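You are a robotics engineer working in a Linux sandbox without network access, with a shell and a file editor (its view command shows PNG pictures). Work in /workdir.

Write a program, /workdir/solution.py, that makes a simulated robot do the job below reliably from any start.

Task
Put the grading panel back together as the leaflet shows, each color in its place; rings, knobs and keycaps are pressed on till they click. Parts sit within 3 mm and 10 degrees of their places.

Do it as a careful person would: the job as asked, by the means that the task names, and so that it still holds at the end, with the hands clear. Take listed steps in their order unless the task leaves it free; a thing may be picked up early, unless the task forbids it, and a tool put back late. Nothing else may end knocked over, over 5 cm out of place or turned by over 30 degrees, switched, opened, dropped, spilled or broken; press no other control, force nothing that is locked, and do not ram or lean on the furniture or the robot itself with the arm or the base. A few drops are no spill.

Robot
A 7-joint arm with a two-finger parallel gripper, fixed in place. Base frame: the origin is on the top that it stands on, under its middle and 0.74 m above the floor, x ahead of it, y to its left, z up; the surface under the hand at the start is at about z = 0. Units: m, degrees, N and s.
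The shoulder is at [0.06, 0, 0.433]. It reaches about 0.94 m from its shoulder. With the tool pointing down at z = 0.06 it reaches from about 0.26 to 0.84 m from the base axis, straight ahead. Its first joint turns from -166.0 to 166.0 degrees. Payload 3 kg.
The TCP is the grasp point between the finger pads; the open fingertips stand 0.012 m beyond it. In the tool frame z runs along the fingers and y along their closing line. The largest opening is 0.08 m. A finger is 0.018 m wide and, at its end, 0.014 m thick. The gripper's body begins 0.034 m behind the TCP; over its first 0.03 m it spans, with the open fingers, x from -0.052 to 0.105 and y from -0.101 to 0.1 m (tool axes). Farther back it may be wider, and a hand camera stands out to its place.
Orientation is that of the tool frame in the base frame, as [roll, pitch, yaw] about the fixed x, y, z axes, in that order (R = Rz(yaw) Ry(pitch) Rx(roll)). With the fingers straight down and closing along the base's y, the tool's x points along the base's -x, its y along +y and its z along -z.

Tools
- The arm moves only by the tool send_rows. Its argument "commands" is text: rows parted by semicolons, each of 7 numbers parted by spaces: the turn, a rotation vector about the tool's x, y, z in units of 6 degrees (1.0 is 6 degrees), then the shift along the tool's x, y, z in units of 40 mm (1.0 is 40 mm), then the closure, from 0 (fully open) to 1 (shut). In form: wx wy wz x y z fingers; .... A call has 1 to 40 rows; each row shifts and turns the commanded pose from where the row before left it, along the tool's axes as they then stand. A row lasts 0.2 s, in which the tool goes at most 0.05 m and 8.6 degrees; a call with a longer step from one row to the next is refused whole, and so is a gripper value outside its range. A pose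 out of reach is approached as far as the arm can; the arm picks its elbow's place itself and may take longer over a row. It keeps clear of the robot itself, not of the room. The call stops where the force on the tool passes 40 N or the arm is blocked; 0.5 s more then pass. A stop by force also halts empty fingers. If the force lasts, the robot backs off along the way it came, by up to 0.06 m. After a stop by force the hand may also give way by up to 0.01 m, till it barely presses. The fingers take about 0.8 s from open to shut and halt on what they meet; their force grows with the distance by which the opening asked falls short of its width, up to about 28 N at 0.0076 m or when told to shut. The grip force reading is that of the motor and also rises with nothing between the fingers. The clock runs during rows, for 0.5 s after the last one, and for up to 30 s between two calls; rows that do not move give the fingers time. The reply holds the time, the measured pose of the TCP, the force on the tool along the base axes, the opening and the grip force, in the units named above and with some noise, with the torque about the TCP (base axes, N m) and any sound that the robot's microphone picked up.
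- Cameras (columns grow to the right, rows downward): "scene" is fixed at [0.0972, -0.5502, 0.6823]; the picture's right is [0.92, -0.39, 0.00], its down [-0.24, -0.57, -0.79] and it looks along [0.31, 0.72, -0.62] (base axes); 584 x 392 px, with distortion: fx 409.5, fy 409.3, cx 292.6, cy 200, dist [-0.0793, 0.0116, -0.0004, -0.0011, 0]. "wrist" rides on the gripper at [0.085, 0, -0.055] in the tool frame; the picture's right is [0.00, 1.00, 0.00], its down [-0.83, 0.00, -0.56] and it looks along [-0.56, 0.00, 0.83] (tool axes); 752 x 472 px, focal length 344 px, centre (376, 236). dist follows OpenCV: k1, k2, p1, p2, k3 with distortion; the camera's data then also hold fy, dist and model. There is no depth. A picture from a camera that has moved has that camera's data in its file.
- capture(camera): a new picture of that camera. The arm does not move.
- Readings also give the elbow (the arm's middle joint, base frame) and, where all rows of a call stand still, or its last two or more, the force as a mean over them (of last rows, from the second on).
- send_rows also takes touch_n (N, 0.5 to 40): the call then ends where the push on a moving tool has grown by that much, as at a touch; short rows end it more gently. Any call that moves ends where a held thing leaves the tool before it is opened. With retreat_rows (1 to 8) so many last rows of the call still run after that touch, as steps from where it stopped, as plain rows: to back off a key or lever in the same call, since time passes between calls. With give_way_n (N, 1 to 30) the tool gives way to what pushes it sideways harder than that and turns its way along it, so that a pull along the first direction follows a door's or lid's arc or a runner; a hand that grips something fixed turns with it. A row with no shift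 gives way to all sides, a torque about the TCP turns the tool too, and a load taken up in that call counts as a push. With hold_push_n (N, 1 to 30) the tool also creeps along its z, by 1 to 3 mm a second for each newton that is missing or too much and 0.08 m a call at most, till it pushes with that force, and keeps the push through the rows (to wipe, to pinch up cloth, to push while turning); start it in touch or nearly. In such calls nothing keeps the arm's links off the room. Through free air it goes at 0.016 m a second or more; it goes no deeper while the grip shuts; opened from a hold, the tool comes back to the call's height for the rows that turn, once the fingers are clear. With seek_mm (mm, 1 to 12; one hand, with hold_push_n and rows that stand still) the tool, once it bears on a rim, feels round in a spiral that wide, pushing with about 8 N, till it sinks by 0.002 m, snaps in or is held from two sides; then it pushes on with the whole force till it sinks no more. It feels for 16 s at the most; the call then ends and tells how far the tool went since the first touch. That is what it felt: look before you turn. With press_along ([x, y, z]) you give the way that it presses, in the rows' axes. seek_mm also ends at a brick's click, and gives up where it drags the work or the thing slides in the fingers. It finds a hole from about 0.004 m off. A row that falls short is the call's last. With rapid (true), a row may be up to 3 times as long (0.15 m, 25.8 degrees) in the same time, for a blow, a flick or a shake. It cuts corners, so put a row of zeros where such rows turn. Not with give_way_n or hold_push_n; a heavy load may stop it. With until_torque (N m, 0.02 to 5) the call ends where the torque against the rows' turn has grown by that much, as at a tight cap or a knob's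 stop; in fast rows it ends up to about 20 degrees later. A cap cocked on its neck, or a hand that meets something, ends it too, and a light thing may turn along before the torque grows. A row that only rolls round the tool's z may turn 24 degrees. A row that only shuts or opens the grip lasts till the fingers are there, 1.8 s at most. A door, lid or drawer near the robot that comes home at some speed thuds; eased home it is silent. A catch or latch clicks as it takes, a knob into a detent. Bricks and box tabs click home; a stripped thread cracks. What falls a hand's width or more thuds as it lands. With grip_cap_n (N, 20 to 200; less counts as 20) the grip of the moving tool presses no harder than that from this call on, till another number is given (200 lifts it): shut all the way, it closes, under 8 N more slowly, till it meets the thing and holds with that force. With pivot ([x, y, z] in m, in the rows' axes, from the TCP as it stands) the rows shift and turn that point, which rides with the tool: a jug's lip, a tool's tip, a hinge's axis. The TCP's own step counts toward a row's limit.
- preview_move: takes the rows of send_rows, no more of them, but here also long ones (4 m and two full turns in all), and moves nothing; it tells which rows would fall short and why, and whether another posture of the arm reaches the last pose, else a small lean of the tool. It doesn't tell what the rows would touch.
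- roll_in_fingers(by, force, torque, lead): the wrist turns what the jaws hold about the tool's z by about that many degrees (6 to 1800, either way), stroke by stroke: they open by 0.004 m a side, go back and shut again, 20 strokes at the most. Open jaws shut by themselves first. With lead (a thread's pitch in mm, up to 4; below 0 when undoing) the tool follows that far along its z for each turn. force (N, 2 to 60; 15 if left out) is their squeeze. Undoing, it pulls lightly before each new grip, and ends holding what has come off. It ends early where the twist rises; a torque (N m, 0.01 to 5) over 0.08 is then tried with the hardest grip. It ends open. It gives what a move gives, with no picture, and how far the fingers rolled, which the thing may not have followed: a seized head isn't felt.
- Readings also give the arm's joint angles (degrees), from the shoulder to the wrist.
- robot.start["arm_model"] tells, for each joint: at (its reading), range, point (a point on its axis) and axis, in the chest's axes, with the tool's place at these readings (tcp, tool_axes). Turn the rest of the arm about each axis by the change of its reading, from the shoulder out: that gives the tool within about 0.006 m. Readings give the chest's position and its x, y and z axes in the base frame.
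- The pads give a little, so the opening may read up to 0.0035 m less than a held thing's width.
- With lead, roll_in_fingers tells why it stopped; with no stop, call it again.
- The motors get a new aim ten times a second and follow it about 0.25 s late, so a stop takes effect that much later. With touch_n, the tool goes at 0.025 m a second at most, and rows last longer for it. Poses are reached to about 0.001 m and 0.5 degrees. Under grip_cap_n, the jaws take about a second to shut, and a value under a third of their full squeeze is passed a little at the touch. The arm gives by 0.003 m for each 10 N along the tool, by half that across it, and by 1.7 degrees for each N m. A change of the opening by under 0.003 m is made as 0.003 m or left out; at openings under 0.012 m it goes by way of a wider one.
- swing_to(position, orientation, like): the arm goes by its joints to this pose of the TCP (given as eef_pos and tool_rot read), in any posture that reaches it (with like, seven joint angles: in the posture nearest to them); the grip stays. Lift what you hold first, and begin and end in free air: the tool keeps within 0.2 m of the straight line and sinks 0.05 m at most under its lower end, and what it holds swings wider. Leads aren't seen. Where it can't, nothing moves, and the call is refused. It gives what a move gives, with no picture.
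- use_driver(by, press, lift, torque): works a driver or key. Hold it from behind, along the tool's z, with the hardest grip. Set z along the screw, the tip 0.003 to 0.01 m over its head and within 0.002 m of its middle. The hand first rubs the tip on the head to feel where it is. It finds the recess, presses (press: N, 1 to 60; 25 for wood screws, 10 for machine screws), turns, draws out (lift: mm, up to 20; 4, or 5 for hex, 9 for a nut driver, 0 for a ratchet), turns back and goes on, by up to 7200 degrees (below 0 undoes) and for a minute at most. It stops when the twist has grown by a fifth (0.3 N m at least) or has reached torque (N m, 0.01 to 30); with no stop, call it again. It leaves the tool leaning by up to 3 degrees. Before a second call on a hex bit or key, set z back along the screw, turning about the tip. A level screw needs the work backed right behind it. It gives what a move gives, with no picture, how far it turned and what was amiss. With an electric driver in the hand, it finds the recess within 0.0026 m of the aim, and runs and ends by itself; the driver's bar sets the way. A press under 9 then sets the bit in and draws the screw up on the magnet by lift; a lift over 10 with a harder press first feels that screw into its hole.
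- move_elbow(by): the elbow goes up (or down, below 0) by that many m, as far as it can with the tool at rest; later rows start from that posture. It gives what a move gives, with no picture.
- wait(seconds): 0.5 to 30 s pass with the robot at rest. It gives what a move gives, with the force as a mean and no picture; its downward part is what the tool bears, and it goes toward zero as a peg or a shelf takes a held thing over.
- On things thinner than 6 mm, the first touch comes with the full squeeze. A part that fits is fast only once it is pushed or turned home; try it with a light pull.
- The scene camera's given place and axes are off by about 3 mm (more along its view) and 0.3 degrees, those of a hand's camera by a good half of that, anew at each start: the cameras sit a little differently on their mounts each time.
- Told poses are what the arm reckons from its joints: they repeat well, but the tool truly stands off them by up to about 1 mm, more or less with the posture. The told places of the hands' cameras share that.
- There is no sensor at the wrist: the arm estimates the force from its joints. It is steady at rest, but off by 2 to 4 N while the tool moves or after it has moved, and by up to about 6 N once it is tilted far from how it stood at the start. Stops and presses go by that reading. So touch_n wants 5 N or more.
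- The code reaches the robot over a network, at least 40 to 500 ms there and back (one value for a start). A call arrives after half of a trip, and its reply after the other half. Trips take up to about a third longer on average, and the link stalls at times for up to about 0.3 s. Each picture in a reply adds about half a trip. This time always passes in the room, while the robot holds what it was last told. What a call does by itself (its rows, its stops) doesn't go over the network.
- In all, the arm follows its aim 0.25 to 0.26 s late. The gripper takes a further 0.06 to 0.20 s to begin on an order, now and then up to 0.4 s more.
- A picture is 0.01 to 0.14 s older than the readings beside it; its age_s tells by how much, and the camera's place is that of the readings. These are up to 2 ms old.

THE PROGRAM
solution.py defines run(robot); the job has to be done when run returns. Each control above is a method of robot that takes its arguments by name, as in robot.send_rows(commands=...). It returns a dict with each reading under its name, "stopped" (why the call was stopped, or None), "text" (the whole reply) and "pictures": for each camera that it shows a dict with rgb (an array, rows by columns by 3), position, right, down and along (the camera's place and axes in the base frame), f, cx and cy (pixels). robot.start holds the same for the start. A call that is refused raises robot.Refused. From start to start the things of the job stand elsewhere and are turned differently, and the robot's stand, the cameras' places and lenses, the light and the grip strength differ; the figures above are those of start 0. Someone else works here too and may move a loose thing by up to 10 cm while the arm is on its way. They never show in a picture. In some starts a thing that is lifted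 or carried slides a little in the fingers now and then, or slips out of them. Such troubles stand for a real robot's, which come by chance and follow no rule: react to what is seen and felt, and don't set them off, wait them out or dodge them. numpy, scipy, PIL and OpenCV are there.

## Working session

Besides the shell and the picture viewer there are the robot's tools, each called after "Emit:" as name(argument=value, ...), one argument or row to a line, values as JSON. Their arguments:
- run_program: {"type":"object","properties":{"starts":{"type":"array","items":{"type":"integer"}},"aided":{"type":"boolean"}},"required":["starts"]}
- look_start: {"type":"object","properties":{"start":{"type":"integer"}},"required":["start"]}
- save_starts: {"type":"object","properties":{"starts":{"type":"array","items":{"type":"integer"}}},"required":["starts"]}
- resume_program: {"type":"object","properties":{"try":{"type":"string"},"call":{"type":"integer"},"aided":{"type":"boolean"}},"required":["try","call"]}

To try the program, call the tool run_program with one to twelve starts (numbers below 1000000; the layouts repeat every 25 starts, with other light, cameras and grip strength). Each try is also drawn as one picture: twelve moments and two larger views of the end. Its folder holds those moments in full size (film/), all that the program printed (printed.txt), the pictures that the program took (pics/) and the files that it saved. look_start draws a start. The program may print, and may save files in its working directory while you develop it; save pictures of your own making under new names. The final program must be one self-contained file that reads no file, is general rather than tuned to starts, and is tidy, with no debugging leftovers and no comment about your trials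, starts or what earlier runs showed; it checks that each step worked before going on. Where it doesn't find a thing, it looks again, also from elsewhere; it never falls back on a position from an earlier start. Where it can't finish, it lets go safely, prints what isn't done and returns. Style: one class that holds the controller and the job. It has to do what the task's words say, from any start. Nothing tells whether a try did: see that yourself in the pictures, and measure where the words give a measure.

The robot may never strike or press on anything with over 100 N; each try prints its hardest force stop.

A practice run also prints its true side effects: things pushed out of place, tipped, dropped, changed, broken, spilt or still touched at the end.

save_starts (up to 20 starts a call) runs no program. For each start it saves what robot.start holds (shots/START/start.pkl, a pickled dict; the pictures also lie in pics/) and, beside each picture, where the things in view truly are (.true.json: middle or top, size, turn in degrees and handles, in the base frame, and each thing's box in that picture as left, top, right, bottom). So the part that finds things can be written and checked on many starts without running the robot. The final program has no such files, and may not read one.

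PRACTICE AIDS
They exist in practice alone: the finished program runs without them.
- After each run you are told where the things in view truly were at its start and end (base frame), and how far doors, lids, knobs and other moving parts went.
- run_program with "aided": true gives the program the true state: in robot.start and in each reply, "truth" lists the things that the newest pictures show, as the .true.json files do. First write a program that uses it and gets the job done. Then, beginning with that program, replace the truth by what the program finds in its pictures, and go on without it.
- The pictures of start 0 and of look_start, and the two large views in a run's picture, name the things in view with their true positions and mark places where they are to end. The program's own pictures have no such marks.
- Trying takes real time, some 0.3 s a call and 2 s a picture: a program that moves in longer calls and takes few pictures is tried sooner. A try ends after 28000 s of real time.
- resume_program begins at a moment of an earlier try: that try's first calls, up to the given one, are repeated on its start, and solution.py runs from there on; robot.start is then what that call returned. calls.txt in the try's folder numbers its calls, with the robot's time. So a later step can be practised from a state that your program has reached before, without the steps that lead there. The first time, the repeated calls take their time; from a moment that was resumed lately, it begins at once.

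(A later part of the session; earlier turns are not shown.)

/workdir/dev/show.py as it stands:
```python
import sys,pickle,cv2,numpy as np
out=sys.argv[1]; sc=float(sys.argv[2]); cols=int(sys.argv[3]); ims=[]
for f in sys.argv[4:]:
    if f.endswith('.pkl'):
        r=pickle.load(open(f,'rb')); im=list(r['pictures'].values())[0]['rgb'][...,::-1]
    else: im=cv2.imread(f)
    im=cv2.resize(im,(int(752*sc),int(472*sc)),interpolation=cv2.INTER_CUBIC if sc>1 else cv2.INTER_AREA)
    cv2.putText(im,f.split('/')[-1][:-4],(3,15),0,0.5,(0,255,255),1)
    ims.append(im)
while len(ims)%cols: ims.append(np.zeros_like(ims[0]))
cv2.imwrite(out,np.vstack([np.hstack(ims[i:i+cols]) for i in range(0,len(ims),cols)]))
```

View /workdir/start0/pics/000_scene.png

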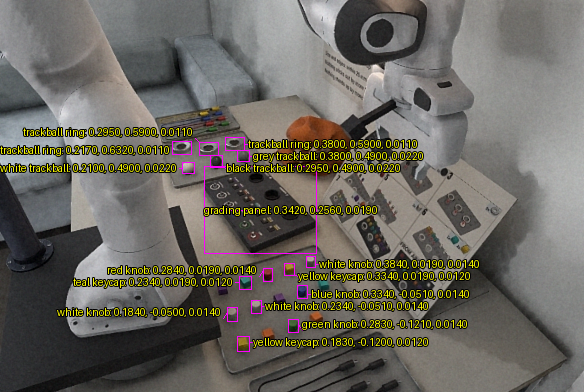

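View /workdir/dev/a.jpg

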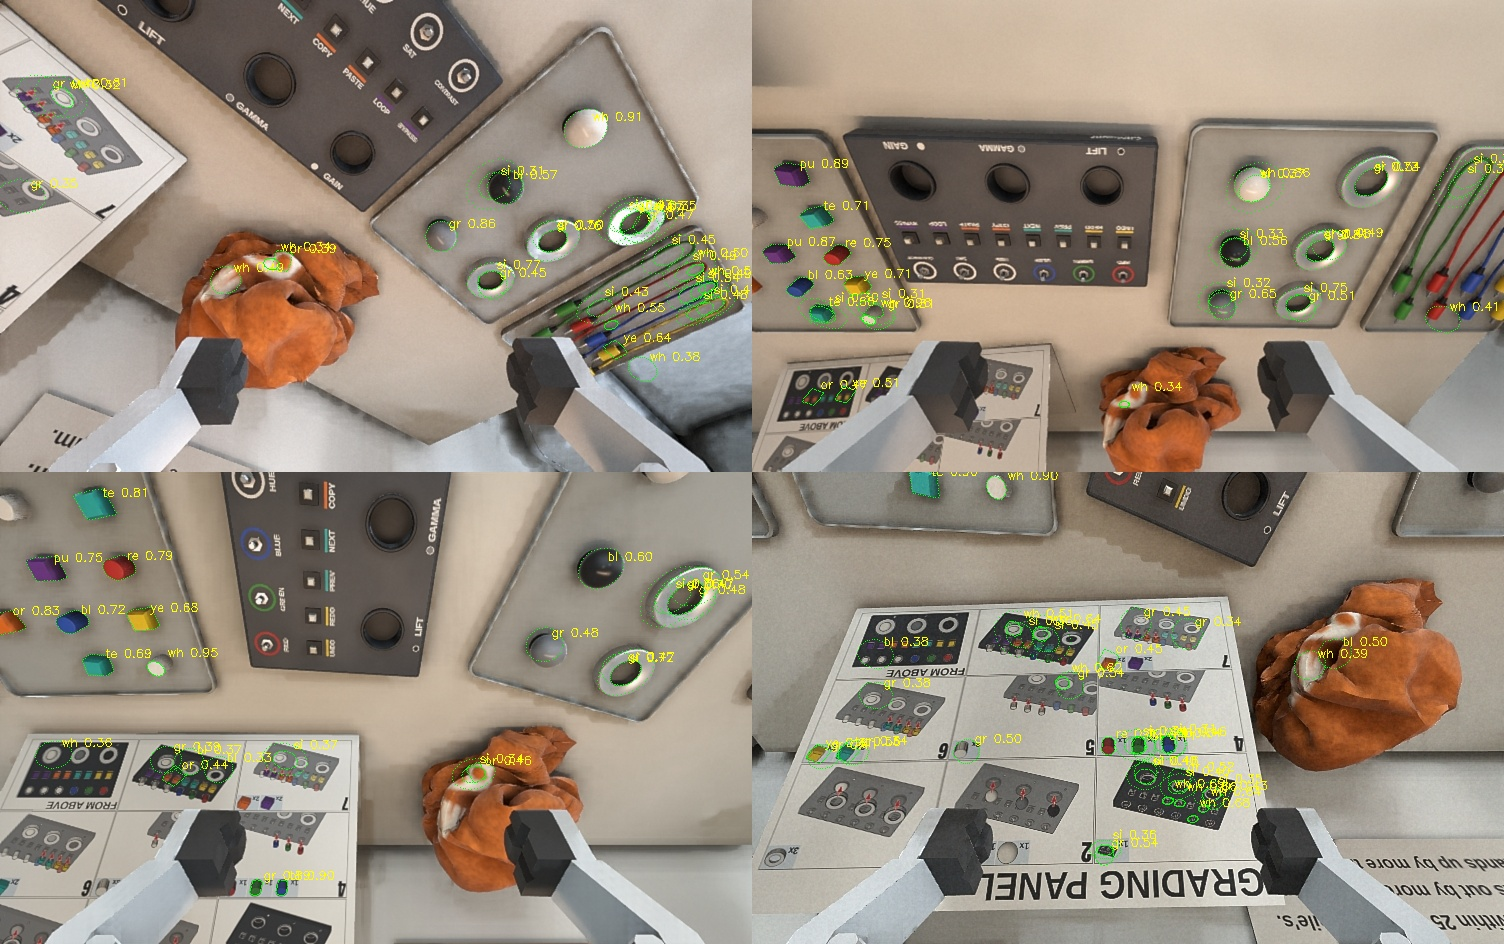

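```bash
cd /workdir; cat dev/lay.py; cat solution.py; ls runs/007_start0 | head -80; sed -n 1,60p runs/007_start0/printed.txt | cut -c1-260
```

```text
import json,numpy as np
def layout(i):
    t=json.load(open(f'/workdir/shots/{i}/pics/000_scene.true.json'))['things']
    return t
def R2(a): c,s=np.cos(np.radians(a)),np.sin(np.radians(a)); return np.array([[c,-s],[s,c]])
def room(i):
    t=layout(i); k=[x for x in t if x['name']=='red knob'][0]
    return np.array(k['centre'][:2]),k['yaw']-90
tray=np.array([(x,y) for x in (-.1,-.05,0,.05,.1) for y in (0,-.07,-.14)])[:-1]
targets=np.array([(x,-.048) for x in (-.094,0,.094)]+[(-.1175+.047*k,.068) for k in range(6)]+[(-.1175+.0336*k,.02) for k in range(8)])
if __name__=='__main__':
  for i in range(25):
    t=layout(i); o,a=room(i); p=t[0]
    T=targets@R2(p['yaw']).T+p['centre'][:2]
    P=tray@R2(a).T+o
    rs=lambda X:np.hypot(X[:,0]-.06,X[:,1])
    rings=np.array([x['centre'][:2] for x in t if 'trackball' in x['name']])
    pr=(np.array(p['centre'][:2])-o)@R2(a)
    print(i,'room',np.round(o,3),a,'panel in room',np.round(pr,3),round((p['yaw']-a+180)%360-180),'tgt r',np.round(np.sort(rs(T))[[0,1,2,-1]],3),'near',np.round(T[rs(T).argmin()],3),'tray',np.round(np.sort(rs(P))[:6],3),'ring',np.round(np.sort(rs(rings))[-2:],3))
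import numpy as np, cv2, pickle, time
from scipy.spatial.transform import Rotation as Rot
def down(yaw, lean=0.0):
    c,s=np.cos(np.radians(yaw)),np.sin(np.radians(yaw))
    R=np.array([[c,s,0],[s,-c,0],[0,0,-1.0]])
    return R@Rot.from_rotvec([0,np.radians(lean),0]).as_matrix()
class B:
    def __init__(s,robot):
        s.r=robot; s.last=robot.start; s.g=1-s.last['opening']/.08; s.cp,s.cR=s.pose()
    def pose(s):
        return np.array(s.last['eef_pos']),Rot.from_euler('xyz',s.last['tool_rot'],degrees=True).as_matrix()
    def rows(s,p,R,step=0.045,ang=8.0):
        p0,R0=s.cp,s.cR
        rv=Rot.from_matrix(R0.T@R).as_rotvec()
        n=max(1,int(np.ceil(np.linalg.norm(p-p0)/step)),int(np.ceil(np.degrees(np.linalg.norm(rv))/ang)))
        out=[];Rk=R0
        for k in range(n):
            d=Rk.T@(p-p0)/n
            out.append(list(np.degrees(rv)/n/6)+list(d/0.04)+[s.g])
            Rk=Rk@Rot.from_rotvec(rv/n).as_matrix()
        return out
    def send(s,rows,tag='',**k):
        s.last=r=s.r.send_rows(commands='; '.join(' '.join('%.5f'%v for v in r) for r in rows),**k)
        known=('stopped','text','t','eef_pos','tool_rot','wrist_force','wrist_torque','opening','grip_force','joint angles','elbow',"joints allow a turn about the tool's z of",'chest position','chest axes','truth','pictures')
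        print(tag,len(rows),k,'t',r['t'],r['eef_pos'],r['tool_rot'],'F',r['wrist_force'],'open',r['opening'],r['grip_force'],r['stopped'],{a:b for a,b in r.items() if a not in known})
        return r
    def move(s,p,R=None,tag='',hold=0,**k):
        R=s.cR if R is None else R; p=np.array(p,float)
        kk={a:k.pop(a) for a in ('step','ang') if a in k}
        s.send(s.rows(p,R,**kk)+[[0]*6+[s.g]]*hold,tag,**k)
        q,Q=s.pose(); print('     err mm',np.round((q-p)*1000,2),'deg',np.round(np.degrees(Rot.from_matrix(Q@R.T).as_rotvec()),2))
        if s.last['stopped'] or 'hold_push_n' in k or np.linalg.norm(q-p)>.004: s.cp,s.cR=q,Q
        else: s.cp,s.cR=p,R
    def grip(s,w,**k):
        s.g=1-w/.08; s.send([[0]*6+[s.g]],'grip',**k)
    def snap(s,name,cam='wrist'):
        r=dict(s.r.capture(camera=cam)); r['state']={a:b for a,b in s.last.items() if a!='pictures'}
        pickle.dump(r,open(name+'.pkl','wb'))
        return r
P0=np.array([.34028,.25551,.026,98.08])
def W(u,v,z):
    c,s=np.cos(np.radians(P0[3])),np.sin(np.radians(P0[3])); return np.array([P0[0]+c*u-s*v,P0[1]+s*u+c*v,z])
def run(robot):
    b=B(robot)
    b.move([0.35,-0.3,0.28],down(180)); b.move([0.42,-0.07,0.2],down(180)); b.grip(.02)
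    for lean in (0,30,40,50,60,70,-15,-25,-35,-45):
        yaw=180
        b.move([0.42 if lean>=0 else 0.58,-0.06,0.09],down(yaw,lean))
        b.move([b.cp[0],-0.06,0.055]); b.move([b.cp[0],-0.06,0.0],touch_n=5,step=.002,tag='LEAN %d'%lean)
        if lean in (50,-25): b.snap('s%d'%lean,'scene')
        b.move([b.cp[0],-0.06,0.09])
ball_e.pkl
ball_g.pkl
ball_h.pkl
ball_t.pkl
calls.txt
film
film.png
key0_e.pkl
key0_g.pkl
key0_h.pkl
key0_p.pkl
key0_t.pkl
key1_e.pkl
key1_g.pkl
key1_h.pkl
key1_p.pkl
key1_t.pkl
knob0_e.pkl
knob0_g.pkl
knob0_h.pkl
knob0_p.pkl
knob0_t.pkl
knob1_e.pkl
knob1_g.pkl
knob1_h.pkl
knob1_p.pkl
knob1_t.pkl
knob2_e.pkl
knob2_g.pkl
knob2_h.pkl
knob2_p.pkl
knob2_t.pkl
pics
printed.txt
ring_e.pkl
ring_g.pkl
ring_h.pkl
ring_p.pkl
ring_t.pkl
solution.py
 9 {} t 2.6 [0.3595, 0.2001, 0.2] [-179.9, 0.0, 180.0] F [2.6, -1.3, 1.0] open 0.08 0.1 None {}
     err mm [-0.5  0.1  0. ] deg [-0.1  0.   0. ]
zero 1 {} t 3.7 [0.3598, 0.2, 0.2001] [180.0, 0.0, 180.0] F [2.6, -1.3, 0.9] open 0.08 0.1 None {'mean force': [2.61, -1.27, 0.94]}
     err mm [-0.2  0.   0.1] deg [ 0. -0.  0.]
zero 1 {} t 4.8 [0.3598, 0.2, 0.2001] [180.0, 0.0, 180.0] F [2.5, -1.3, 0.9] open 0.08 0.1 None {'mean force': [2.61, -1.27, 0.94]}
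     err mm [-0.2  0.   0.1] deg [ 0. -0.  0.]
zero 1 {} t 5.8 [0.3598, 0.2, 0.2001] [180.0, 0.0, 180.0] F [2.6, -1.2, 0.9] open 0.08 0.1 None {'mean force': [2.58, -1.26, 0.94]}
     err mm [-0.2  0.   0.1] deg [ 0. -0.  0.]
small 1 {} t 6.8 [0.3607, 0.1993, 0.2002] [180.0, 0.0, 180.0] F [1.9, -0.3, 0.9] open 0.08 0.1 None {}
     err mm [ 0.2 -0.7  0.2] deg [ 0. -0.  0.]
small 1 {} t 7.9 [0.3607, 0.1994, 0.2002] [180.0, 0.0, 180.0] F [2.0, -0.3, 0.8] open 0.08 0.1 None {}
     err mm [-0.3 -0.6  0.2] deg [ 0. -0.  0.]
small 1 {} t 8.9 [0.361, 0.2004, 0.2003] [180.0, 0.0, 180.0] F [1.7, -0.7, 0.8] open 0.08 0.1 None {}
     err mm [0.  0.1 0.3] deg [ 0. -0.  0.]
small 1 {} t 10.0 [0.3607, 0.1994, 0.2] [180.0, 0.0, 180.0] F [1.7, -0.3, 0.9] open 0.08 0.0 None {}
     err mm [-0.3 -0.3  0. ] deg [ 0. -0.  0.]
small 1 {} t 11.0 [0.3606, 0.1996, 0.1901] [180.0, 0.0, 180.0] F [1.0, 0.1, 3.3] open 0.08 0.1 None {}
     err mm [-0.4 -0.1  0.1] deg [ 0. -0.  0.]
small 1 {} t 12.0 [0.3608, 0.1997, 0.1801] [180.0, 0.0, 180.0] F [0.6, -0.6, 1.3] open 0.08 0.1 None {}
     err mm [-0.2 -0.   0.1] deg [ 0. -0.  0.]
small 1 {} t 13.1 [0.3631, 0.1997, 0.1802] [180.0, 0.0, 180.0] F [0.2, 0.0, 0.3] open 0.08 0.1 None {}
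     err mm [ 0.1 -0.   0.2] deg [ 0. -0.  0.]
small 1 {} t 14.1 [0.361, 0.1997, 0.1801] [180.0, 0.0, 180.0] F [1.9, 0.1, 0.0] open 0.08 0.1 None {}
     err mm [ 0.  -0.   0.1] deg [ 0. -0.  0.]
 6 {} t 16.2 [0.3613, 0.2994, 0.1799] [180.0, 0.0, 180.0] F [2.1, 0.4, -1.0] open 0.08 0.1 None {'mean force': [2.15, 0.69, -0.85]}
     err mm [ 0.3 -0.3 -0.1] deg [ 0. -0.  0.]
 6 {} t 18.3 [0.3605, 0.1998, 0.1799] [180.0, 0.0, 180.0] F [1.3, 0.6, 0.4] open 0.08 0.2 None {'mean force': [1.13, 0.25, 0.46]}
     err mm [-0.5  0.1 -0.1] deg [ 0. -0.  0.]
 8 {} t 21.5 [0.296, 0.4893, 0.0904] [180.0, 0.3, -121.9] F [2.4, 1.5, 0.1] open 0.052 0.1 None {}
     err mm [ 1.  -0.7  0.4] deg [ 0.25 -0.16  0.1 ]
 2 {} t 23.2 [0.2959, 0.4902, 0.0308] [180.0, 0.0, -122.1] F [1.9, -0.8, 2.0] open 0.052 0.0 None {}
     err mm [0.9 0.2 0.8] deg [ 0.   0.  -0.1]
grip 1 {} t 25.4 [0.2961, 0.49, 0.0311] [180.0, 0.0, -122.1] F [2.1, -0.6, 2.1] open 0.0324 27.2 None {'mean force': [1.95, 0.0, 1.86]}
 2 {} t 26.7 [0.2955, 0.4893, 0.0905] [-179.9, 0.0, -122.0] F [1.4, 0.0, -0.5] open 0.0324 28.5 None {}
     err mm [ 0.5 -0.7  0.5] deg [-0.05 -0.08  0.  ]
 8 {} t 29.6 [0.4, 0.1702, 0.0752] [179.9, 0.2, -172.4] F [-0.1, 0.9, -0.1] open 0.0324 28.6 None {}
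     err mm [ 0.26 -0.83  0.2 ] deg [ 0.13 -0.18 -0.4 ]
 1 {'touch_n': 6} t 32.3 [0.4, 0.1706, 0.044] [180.0, 0.2, -172.2] F [1.4, 1.3, 2.1] open 0.0324 28.0 None {}
     err mm [ 0.26 -0.43  0.5 ] deg [ 0.03 -0.2  -0.2 ]
grip 1 {} t 34.1 [0.4, 0.1705, 0.0436] [180.0, 0.2, -172.2] F [1.8, 1.2, 2.4] open 0.0454 0.1 None {'mean force': [1.74, 1.25, 2.2]}
 2 {} t 35.4 [0.3997, 0.1708, 0.1004] [-179.9, 0.3, -172.1] F [2.0, 1.1, -0.5] open 0.0454 0.0 None {}
     err mm [-0.04 -0.23  0.4 ] deg [-0.06 -0.31 -0.1 ]
 10 {} t 38.8 [0.2955, 0.5898, 0.0802] [-179.8, -0.1, -140.0] F [1.2, -0.6, 0.9] open 0.08 0.0 None {}
     err mm [ 0.5 -0.2  0.2] deg [-0.22 -0.05  0.  ]
 2 {} t 40.6 [0.2961, 0.5896, 0.0198] [-180.0, 0.1, -140.1] F [0.9, -0.6, 2.3] open 0.08 0.1 None {}
     err mm [ 1.1 -0.4  0.3] deg [ 0.06 -0.08 -0.1 ]
grip 1 {} t 42.6 [0.2959, 0.5894, 0.0199] [-180.0, 0.1, -140.1] F [1.0, -0.6, 2.1] open 0.0565 28.2 None {'mean force': [0.97, -0.59, 2.13]}
 2 {} t 43.8 [0.2955, 0.5889, 0.0895] [-180.0, 0.1, -140.1] F [1.5, 1.2, -1.7] open 0.0565 28.1 None {}
     err mm [ 0.5 -1.1 -0.5] deg [ 0.06 -0.08 -0.1 ]
 10 {} t 47.2 [0.3999, 0.1706, 0.0747] [179.8, -0.2, -171.9] F [-0.4, 3.2, -0.7] open 0.0565 27.9 None {}
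     err mm [ 0.16 -0.43 -0.3 ] deg [0.17 0.23 0.1 ]
touch 10 {'touch_n': 6} t 50.5 [0.4007, 0.1714, 0.0428] [179.9, -0.2, -171.9] F [3.5, 1.8, 0.2] open 0.0562 27.1 stopped in row 10: the force on the tool changed by as much as was asked; the commanded pose now lies on the row's line, as far along as the tool g
     err mm [0.96 0.37 7.8 ] deg [0.07 0.21 0.1 ]
push 11 {'hold_push_n': 20} t 53.6 [0.401, 0.1712, 0.0398] [179.9, 0.1, -171.9] F [0.3, 2.3, 18.7] open 0.0557 28.1 None {'mean force': [0.67, 2.11, 17.49], 'heard': 'snap'}
     err mm [ 0.3 -0.2 -3. ] deg [ 0.04 -0.3  -0.  ]
grip 1 {} t 55.8 [0.401, 0.1712, 0.0397] [179.9, 0.1, -171.9] F [3.9, 1.9, 1.9] open 0.0746 0.0 None {'mean force': [3.77, 1.84, 1.94]}
 2 {} t 57.0 [0.3989, 0.1703, 0.0938] [179.9, 0.2, -171.9] F [2.4, 1.5, 0.5] open 0.0746 0.0 None {}
     err mm [-0.84 -0.73 -6.2 ] deg [ 0.01 -0.1   0.  ]
 5 {} t 61.2 [0.2835, 0.0196, 0.0805] [180.0, -0.1, 179.8] F [2.5, 3.7, -0.5] open 0.0316 0.0 None {}
     err mm [-0.5  0.6  0.5] deg [ 0.   0.1 -0.2]
```

```bash
cd /workdir; R=runs/007_start0; python3 dev/show.py dev/b.jpg 0.66 3 $R/ball_h.pkl $R/ball_t.pkl $R/ball_e.pkl $R/ring_h.pkl $R/ring_t.pkl $R/ring_e.pkl $R/knob0_h.pkl $R/knob0_t.pkl $R/knob0_e.pkl $R/key0_h.pkl $R/key0_t.pkl $R/key0_e.pkl; sed -n 60,200p $R/printed.txt | grep -v 'err mm' | cut -c1-200; cat $R/solution.py | sed -n 40,120p
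```

```text
 2 {} t 62.9 [0.2837, 0.0197, 0.0212] [-179.9, -0.2, 179.8] F [1.7, 1.5, 1.1] open 0.0316 0.1 None {}
grip 1 {} t 64.3 [0.2835, 0.0194, 0.0212] [-179.9, -0.2, 179.8] F [1.7, 1.4, 0.8] open 0.0173 28.2 None {'mean force': [1.83, 1.44, 0.85]}
 2 {} t 65.6 [0.284, 0.0192, 0.091] [180.0, -0.2, 179.8] F [1.4, 0.5, -1.0] open 0.0173 28.2 None {}
 3 {} t 67.7 [0.2897, 0.1326, 0.0702] [-180.0, 0.0, -172.3] F [0.1, -0.4, -0.3] open 0.0173 27.7 None {}
touch 11 {'touch_n': 6} t 71.1 [0.2899, 0.1326, 0.0464] [-180.0, 0.0, -172.3] F [1.8, 2.3, 1.7] open 0.0173 27.7 stopped in row 11: the force on the tool changed by as much as was asked; the commanded
push 11 {'hold_push_n': 15} t 74.2 [0.2901, 0.1324, 0.045] [-180.0, 0.1, -172.3] F [-0.4, 3.1, 14.9] open 0.0173 28.3 None {'mean force': [0.16, 2.86, 13.56], 'heard': 'snap'}
grip 1 {} t 76.4 [0.2901, 0.1323, 0.045] [-180.0, 0.0, -172.3] F [1.3, 2.4, 2.1] open 0.0304 0.0 None {'mean force': [1.23, 2.46, 2.31]}
 2 {} t 77.7 [0.2897, 0.1324, 0.0962] [-180.0, 0.1, -172.3] F [1.7, 0.2, -1.1] open 0.0304 0.1 None {}
 6 {} t 81.0 [0.2842, -0.1202, 0.0763] [180.0, -0.2, -179.9] F [1.0, 1.5, -0.1] open 0.0304 0.0 None {}
 2 {} t 83.4 [0.2831, -0.1206, 0.0183] [180.0, -0.2, -179.9] F [1.4, 0.9, 1.3] open 0.0304 0.1 None {}
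grip 1 {} t 84.9 [0.2832, -0.1205, 0.0182] [180.0, -0.2, -179.9] F [1.5, 0.9, 1.3] open 0.0173 28.0 None {'mean force': [1.47, 0.97, 1.32]}
 2 {} t 86.1 [0.2836, -0.121, 0.0864] [180.0, -0.2, 180.0] F [3.5, 0.9, 0.4] open 0.0173 27.6 None {}
 7 {} t 88.9 [0.283, 0.1791, 0.0657] [-180.0, -0.4, -171.8] F [1.3, 0.5, 1.4] open 0.0173 27.7 None {}
touch 9 {'touch_n': 6} t 91.7 [0.2839, 0.1791, 0.0504] [179.9, -0.4, -171.8] F [0.8, 1.0, 3.3] open 0.0173 28.0 stopped in row 7: the force on the tool changed by as much as was asked; the commanded p
push 11 {'hold_push_n': 15} t 94.8 [0.2842, 0.1785, 0.0431] [-180.0, -0.3, -171.8] F [1.2, 0.7, 14.1] open 0.0173 28.5 None {'mean force': [1.32, 0.63, 10.16]}
grip 1 {} t 97.2 [0.2839, 0.1784, 0.0419] [179.9, -0.3, -171.8] F [1.3, 1.5, 1.5] open 0.0304 0.1 None {'mean force': [1.39, 1.45, 1.61], 'heard': 'snap'}
 2 {} t 98.6 [0.2832, 0.1791, 0.0953] [-180.0, -0.3, -171.9] F [0.1, 0.8, 0.4] open 0.0304 0.1 None {}
 6 {} t 101.9 [0.3345, -0.0504, 0.0803] [-179.8, 0.0, -179.9] F [2.0, 0.3, 0.2] open 0.0304 0.1 None {}
 2 {} t 104.4 [0.3336, -0.0508, 0.0208] [-179.8, 0.0, -179.9] F [2.0, 1.6, 0.4] open 0.0304 0.1 None {}
grip 1 {} t 105.6 [0.3335, -0.0508, 0.0208] [-179.8, 0.0, -179.9] F [2.0, 1.6, 0.4] open 0.0173 28.1 None {'mean force': [1.97, 1.59, 0.41]}
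 2 {} t 106.8 [0.3336, -0.0507, 0.0904] [-179.8, 0.0, -179.9] F [-0.7, 0.6, -1.1] open 0.0173 28.1 None {}
 7 {} t 109.7 [0.2765, 0.2262, 0.0696] [-180.0, -0.1, -171.9] F [2.0, 0.0, 0.0] open 0.0173 28.7 None {}
touch 11 {'touch_n': 6} t 112.6 [0.2761, 0.2249, 0.0535] [-179.9, -0.2, -171.8] F [2.8, 2.7, 0.4] open 0.0173 28.2 stopped in row 8: the force on the tool changed by as much as was asked; the commande
push 11 {'hold_push_n': 15} t 115.7 [0.2771, 0.2242, 0.0453] [-179.8, -0.1, -171.9] F [1.0, -0.8, 14.2] open 0.0173 27.8 None {'mean force': [1.8, -0.19, 11.35]}
grip 1 {} t 118.4 [0.277, 0.224, 0.0456] [-179.9, -0.2, -171.9] F [1.1, 2.5, 0.9] open 0.0304 0.0 None {'mean force': [1.04, 2.51, 1.12]}
 2 {} t 119.6 [0.2764, 0.2264, 0.0962] [-179.8, -0.1, -171.8] F [2.0, 0.9, 1.4] open 0.0304 0.0 None {}
 5 {} t 122.7 [0.3334, 0.0212, 0.0749] [179.8, 0.1, 179.9] F [0.7, 1.8, 1.3] open 0.0304 0.1 None {}
 2 {} t 124.5 [0.3337, 0.0186, 0.0195] [179.8, 0.1, 180.0] F [-0.5, 1.8, 1.7] open 0.0304 0.0 None {}
grip 1 {} t 125.8 [0.3335, 0.0183, 0.0192] [179.8, 0.1, 179.9] F [-0.4, 1.9, 1.4] open 0.0185 27.7 None {'mean force': [-0.34, 1.87, 1.5]}
 2 {} t 127.0 [0.3336, 0.0186, 0.0912] [179.8, 0.1, 179.9] F [1.1, 0.8, -1.0] open 0.0185 27.9 None {}
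 11 {} t 131.4 [0.3361, 0.1375, 0.0702] [-179.8, -0.1, 98.4] F [3.6, 1.5, 2.4] open 0.0185 28.1 None {}
touch 12 {'touch_n': 6} t 134.7 [0.3363, 0.1375, 0.0498] [179.8, 0.1, 97.9] F [2.3, 2.6, 1.1] open 0.0185 27.8 stopped in row 10: the force on the tool changed by as much as was asked; the commanded p
push 11 {'hold_push_n': 15} t 137.8 [0.337, 0.1394, 0.0443] [179.6, 0.0, 98.0] F [2.3, 7.2, 17.1] open 0.0185 28.3 None {'mean force': [2.46, 5.26, 11.99], 'heard': 'snap'}
grip 1 {} t 139.9 [0.337, 0.1394, 0.0443] [179.7, 0.0, 98.0] F [2.0, 0.0, 2.5] open 0.0305 0.1 None {'mean force': [2.08, 0.07, 2.6]}
 2 {} t 141.4 [0.3362, 0.1367, 0.0958] [-180.0, 0.3, 98.2] F [2.6, 1.4, 0.2] open 0.0305 0.0 None {}
 2 {} t 143.1 [0.2994, 0.0993, 0.1193] [179.7, -0.1, 95.3] F [2.9, 0.2, 2.1] open 0.0305 0.0 None {}
 11 {} t 146.1 [0.2338, 0.0183, 0.0796] [-179.7, -0.3, 8.9] F [2.2, 1.1, -0.2] open 0.0305 0.1 None {}
 2 {} t 147.9 [0.2339, 0.019, 0.0183] [-179.6, -0.2, 9.1] F [0.9, 1.2, 2.2] open 0.0305 0.0 None {}
grip 1 {} t 149.3 [0.2338, 0.0189, 0.0185] [-179.7, -0.3, 9.1] F [0.9, 1.0, 2.2] open 0.0185 27.9 None {'mean force': [0.81, 1.07, 2.21]}
 2 {} t 150.5 [0.2334, 0.0184, 0.0899] [-179.7, -0.3, 9.2] F [1.5, 1.3, -2.7] open 0.0185 27.5 None {}
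 12 {} t 154.3 [0.3279, 0.2042, 0.0699] [179.8, -0.2, 98.0] F [1.3, 1.2, -0.2] open 0.0185 28.1 None {}
touch 12 {'touch_n': 6} t 157.7 [0.3275, 0.2039, 0.0476] [179.8, -0.1, 98.0] F [2.1, -3.0, 1.5] open 0.0185 28.1 stopped in row 10: the force on the tool changed by as much as was asked; the commanded
push 11 {'hold_push_n': 15} t 160.8 [0.3278, 0.2034, 0.0437] [179.7, -0.1, 97.9] F [3.4, -3.7, 17.2] open 0.0185 28.0 None {'mean force': [3.11, -2.95, 12.61], 'heard': 'snap'}
grip 1 {} t 163.0 [0.3278, 0.2033, 0.0437] [179.7, -0.1, 97.9] F [2.7, -0.8, 0.8] open 0.0305 0.1 None {'mean force': [2.77, -0.69, 0.92]}
 2 {} t 164.2 [0.3267, 0.2058, 0.0952] [179.8, 0.0, 98.1] F [2.5, 1.0, 0.0] open 0.0305 0.0 None {}
P0=np.array([.34028,.25551,.026,98.08])
def W(u,v,z):
    c,s=np.cos(np.radians(P0[3])),np.sin(np.radians(P0[3])); return np.array([P0[0]+c*u-s*v,P0[1]+s*u+c*v,z])
def run(robot):
    b=B(robot)
    b.move([0.36,0.2,0.2],down(180))
    for k in range(3): b.move(b.cp,tag='zero')
    for d in [(.0005,0,0),(.0005,0,0),(0,.0003,0),(0,-.0006,0),(0,0,-.01),(0,0,-.01),(0.002,0,0),(-.002,0,0)]: b.move(b.cp+d,tag='small')
    b.move(b.cp+(0,.1,0),hold=3); b.move(b.cp+(0,-.1,0),hold=3)
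    # ball
    b.g=.35
    b.move([.295,.49,.09],down(238)); b.snap('ball_h')
    b.move([.295,.49,.030]); b.grip(0); b.move([.295,.49,.09]); b.snap('ball_g')
    b.move(W(-.092,-.047,.075),down(188)); b.snap('ball_t')
    b.move(W(-.092,-.047,.0435),touch_n=6); b.grip(.045); b.move(W(-.092,-.047,.1)); b.snap('ball_e')
    # ring
    b.g=0
    b.move([.295,.59,.08],down(220)); b.snap('ring_h')
    b.move([.295,.59,.0195]); b.grip(0); b.move([.295,.59,.09]); b.snap('ring_g')
    b.move(W(-.092,-.047,.075),down(188)); b.snap('ring_t')
    b.move(W(-.092,-.047,.035),touch_n=6,tag='touch',step=.004)
    b.move(b.cp,hold=10,hold_push_n=20,tag='push'); b.snap('ring_p')
    b.grip(.075); b.move(W(-.092,-.047,.1)); b.snap('ring_e')
    # knobs
    for k,(xy,off) in enumerate([((.284,.019),0),((.283,-.121),.001),((.334,-.051),.002)]):
        b.g=.6
        b.move([*xy,.08],down(180)); b.snap('knob%d_h'%k)
        b.move([*xy,.021]); b.grip(0); b.move([*xy,.09]); b.snap('knob%d_g'%k)
        T=W(-.115+.046*k+off,.067,.07)
        b.move(T,down(188)); b.snap('knob%d_t'%k)
        b.move([*T[:2],.04],touch_n=6,tag='touch',step=.003)
        b.move(b.cp,hold=10,hold_push_n=15,tag='push'); b.snap('knob%d_p'%k)
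        b.grip(.03); b.move([*T[:2],.1]); b.snap('knob%d_e'%k)
    for k,(xy,yaw,off) in enumerate([((.334,.019),180,0),((.234,.019),9,.001)]):
        b.g=.6
        if k: b.move([.3,.1,.12],down(95))
        b.move([*xy,.08],down(yaw)); b.snap('key%d_h'%k)
        b.move([*xy,.019]); b.grip(0); b.move([*xy,.09]); b.snap('key%d_g'%k)
        T=W(-.1155+.033*2*k+off,.0201,.07)
        b.move(T,down(98.08)); b.snap('key%d_t'%k)
        b.move([*T[:2],.037],touch_n=6,tag='touch',step=.003)
        b.move(b.cp,hold=10,hold_push_n=15,tag='push'); b.snap('key%d_p'%k)
        b.grip(.03); b.move([*T[:2],.1]); b.snap('key%d_e'%k)
```

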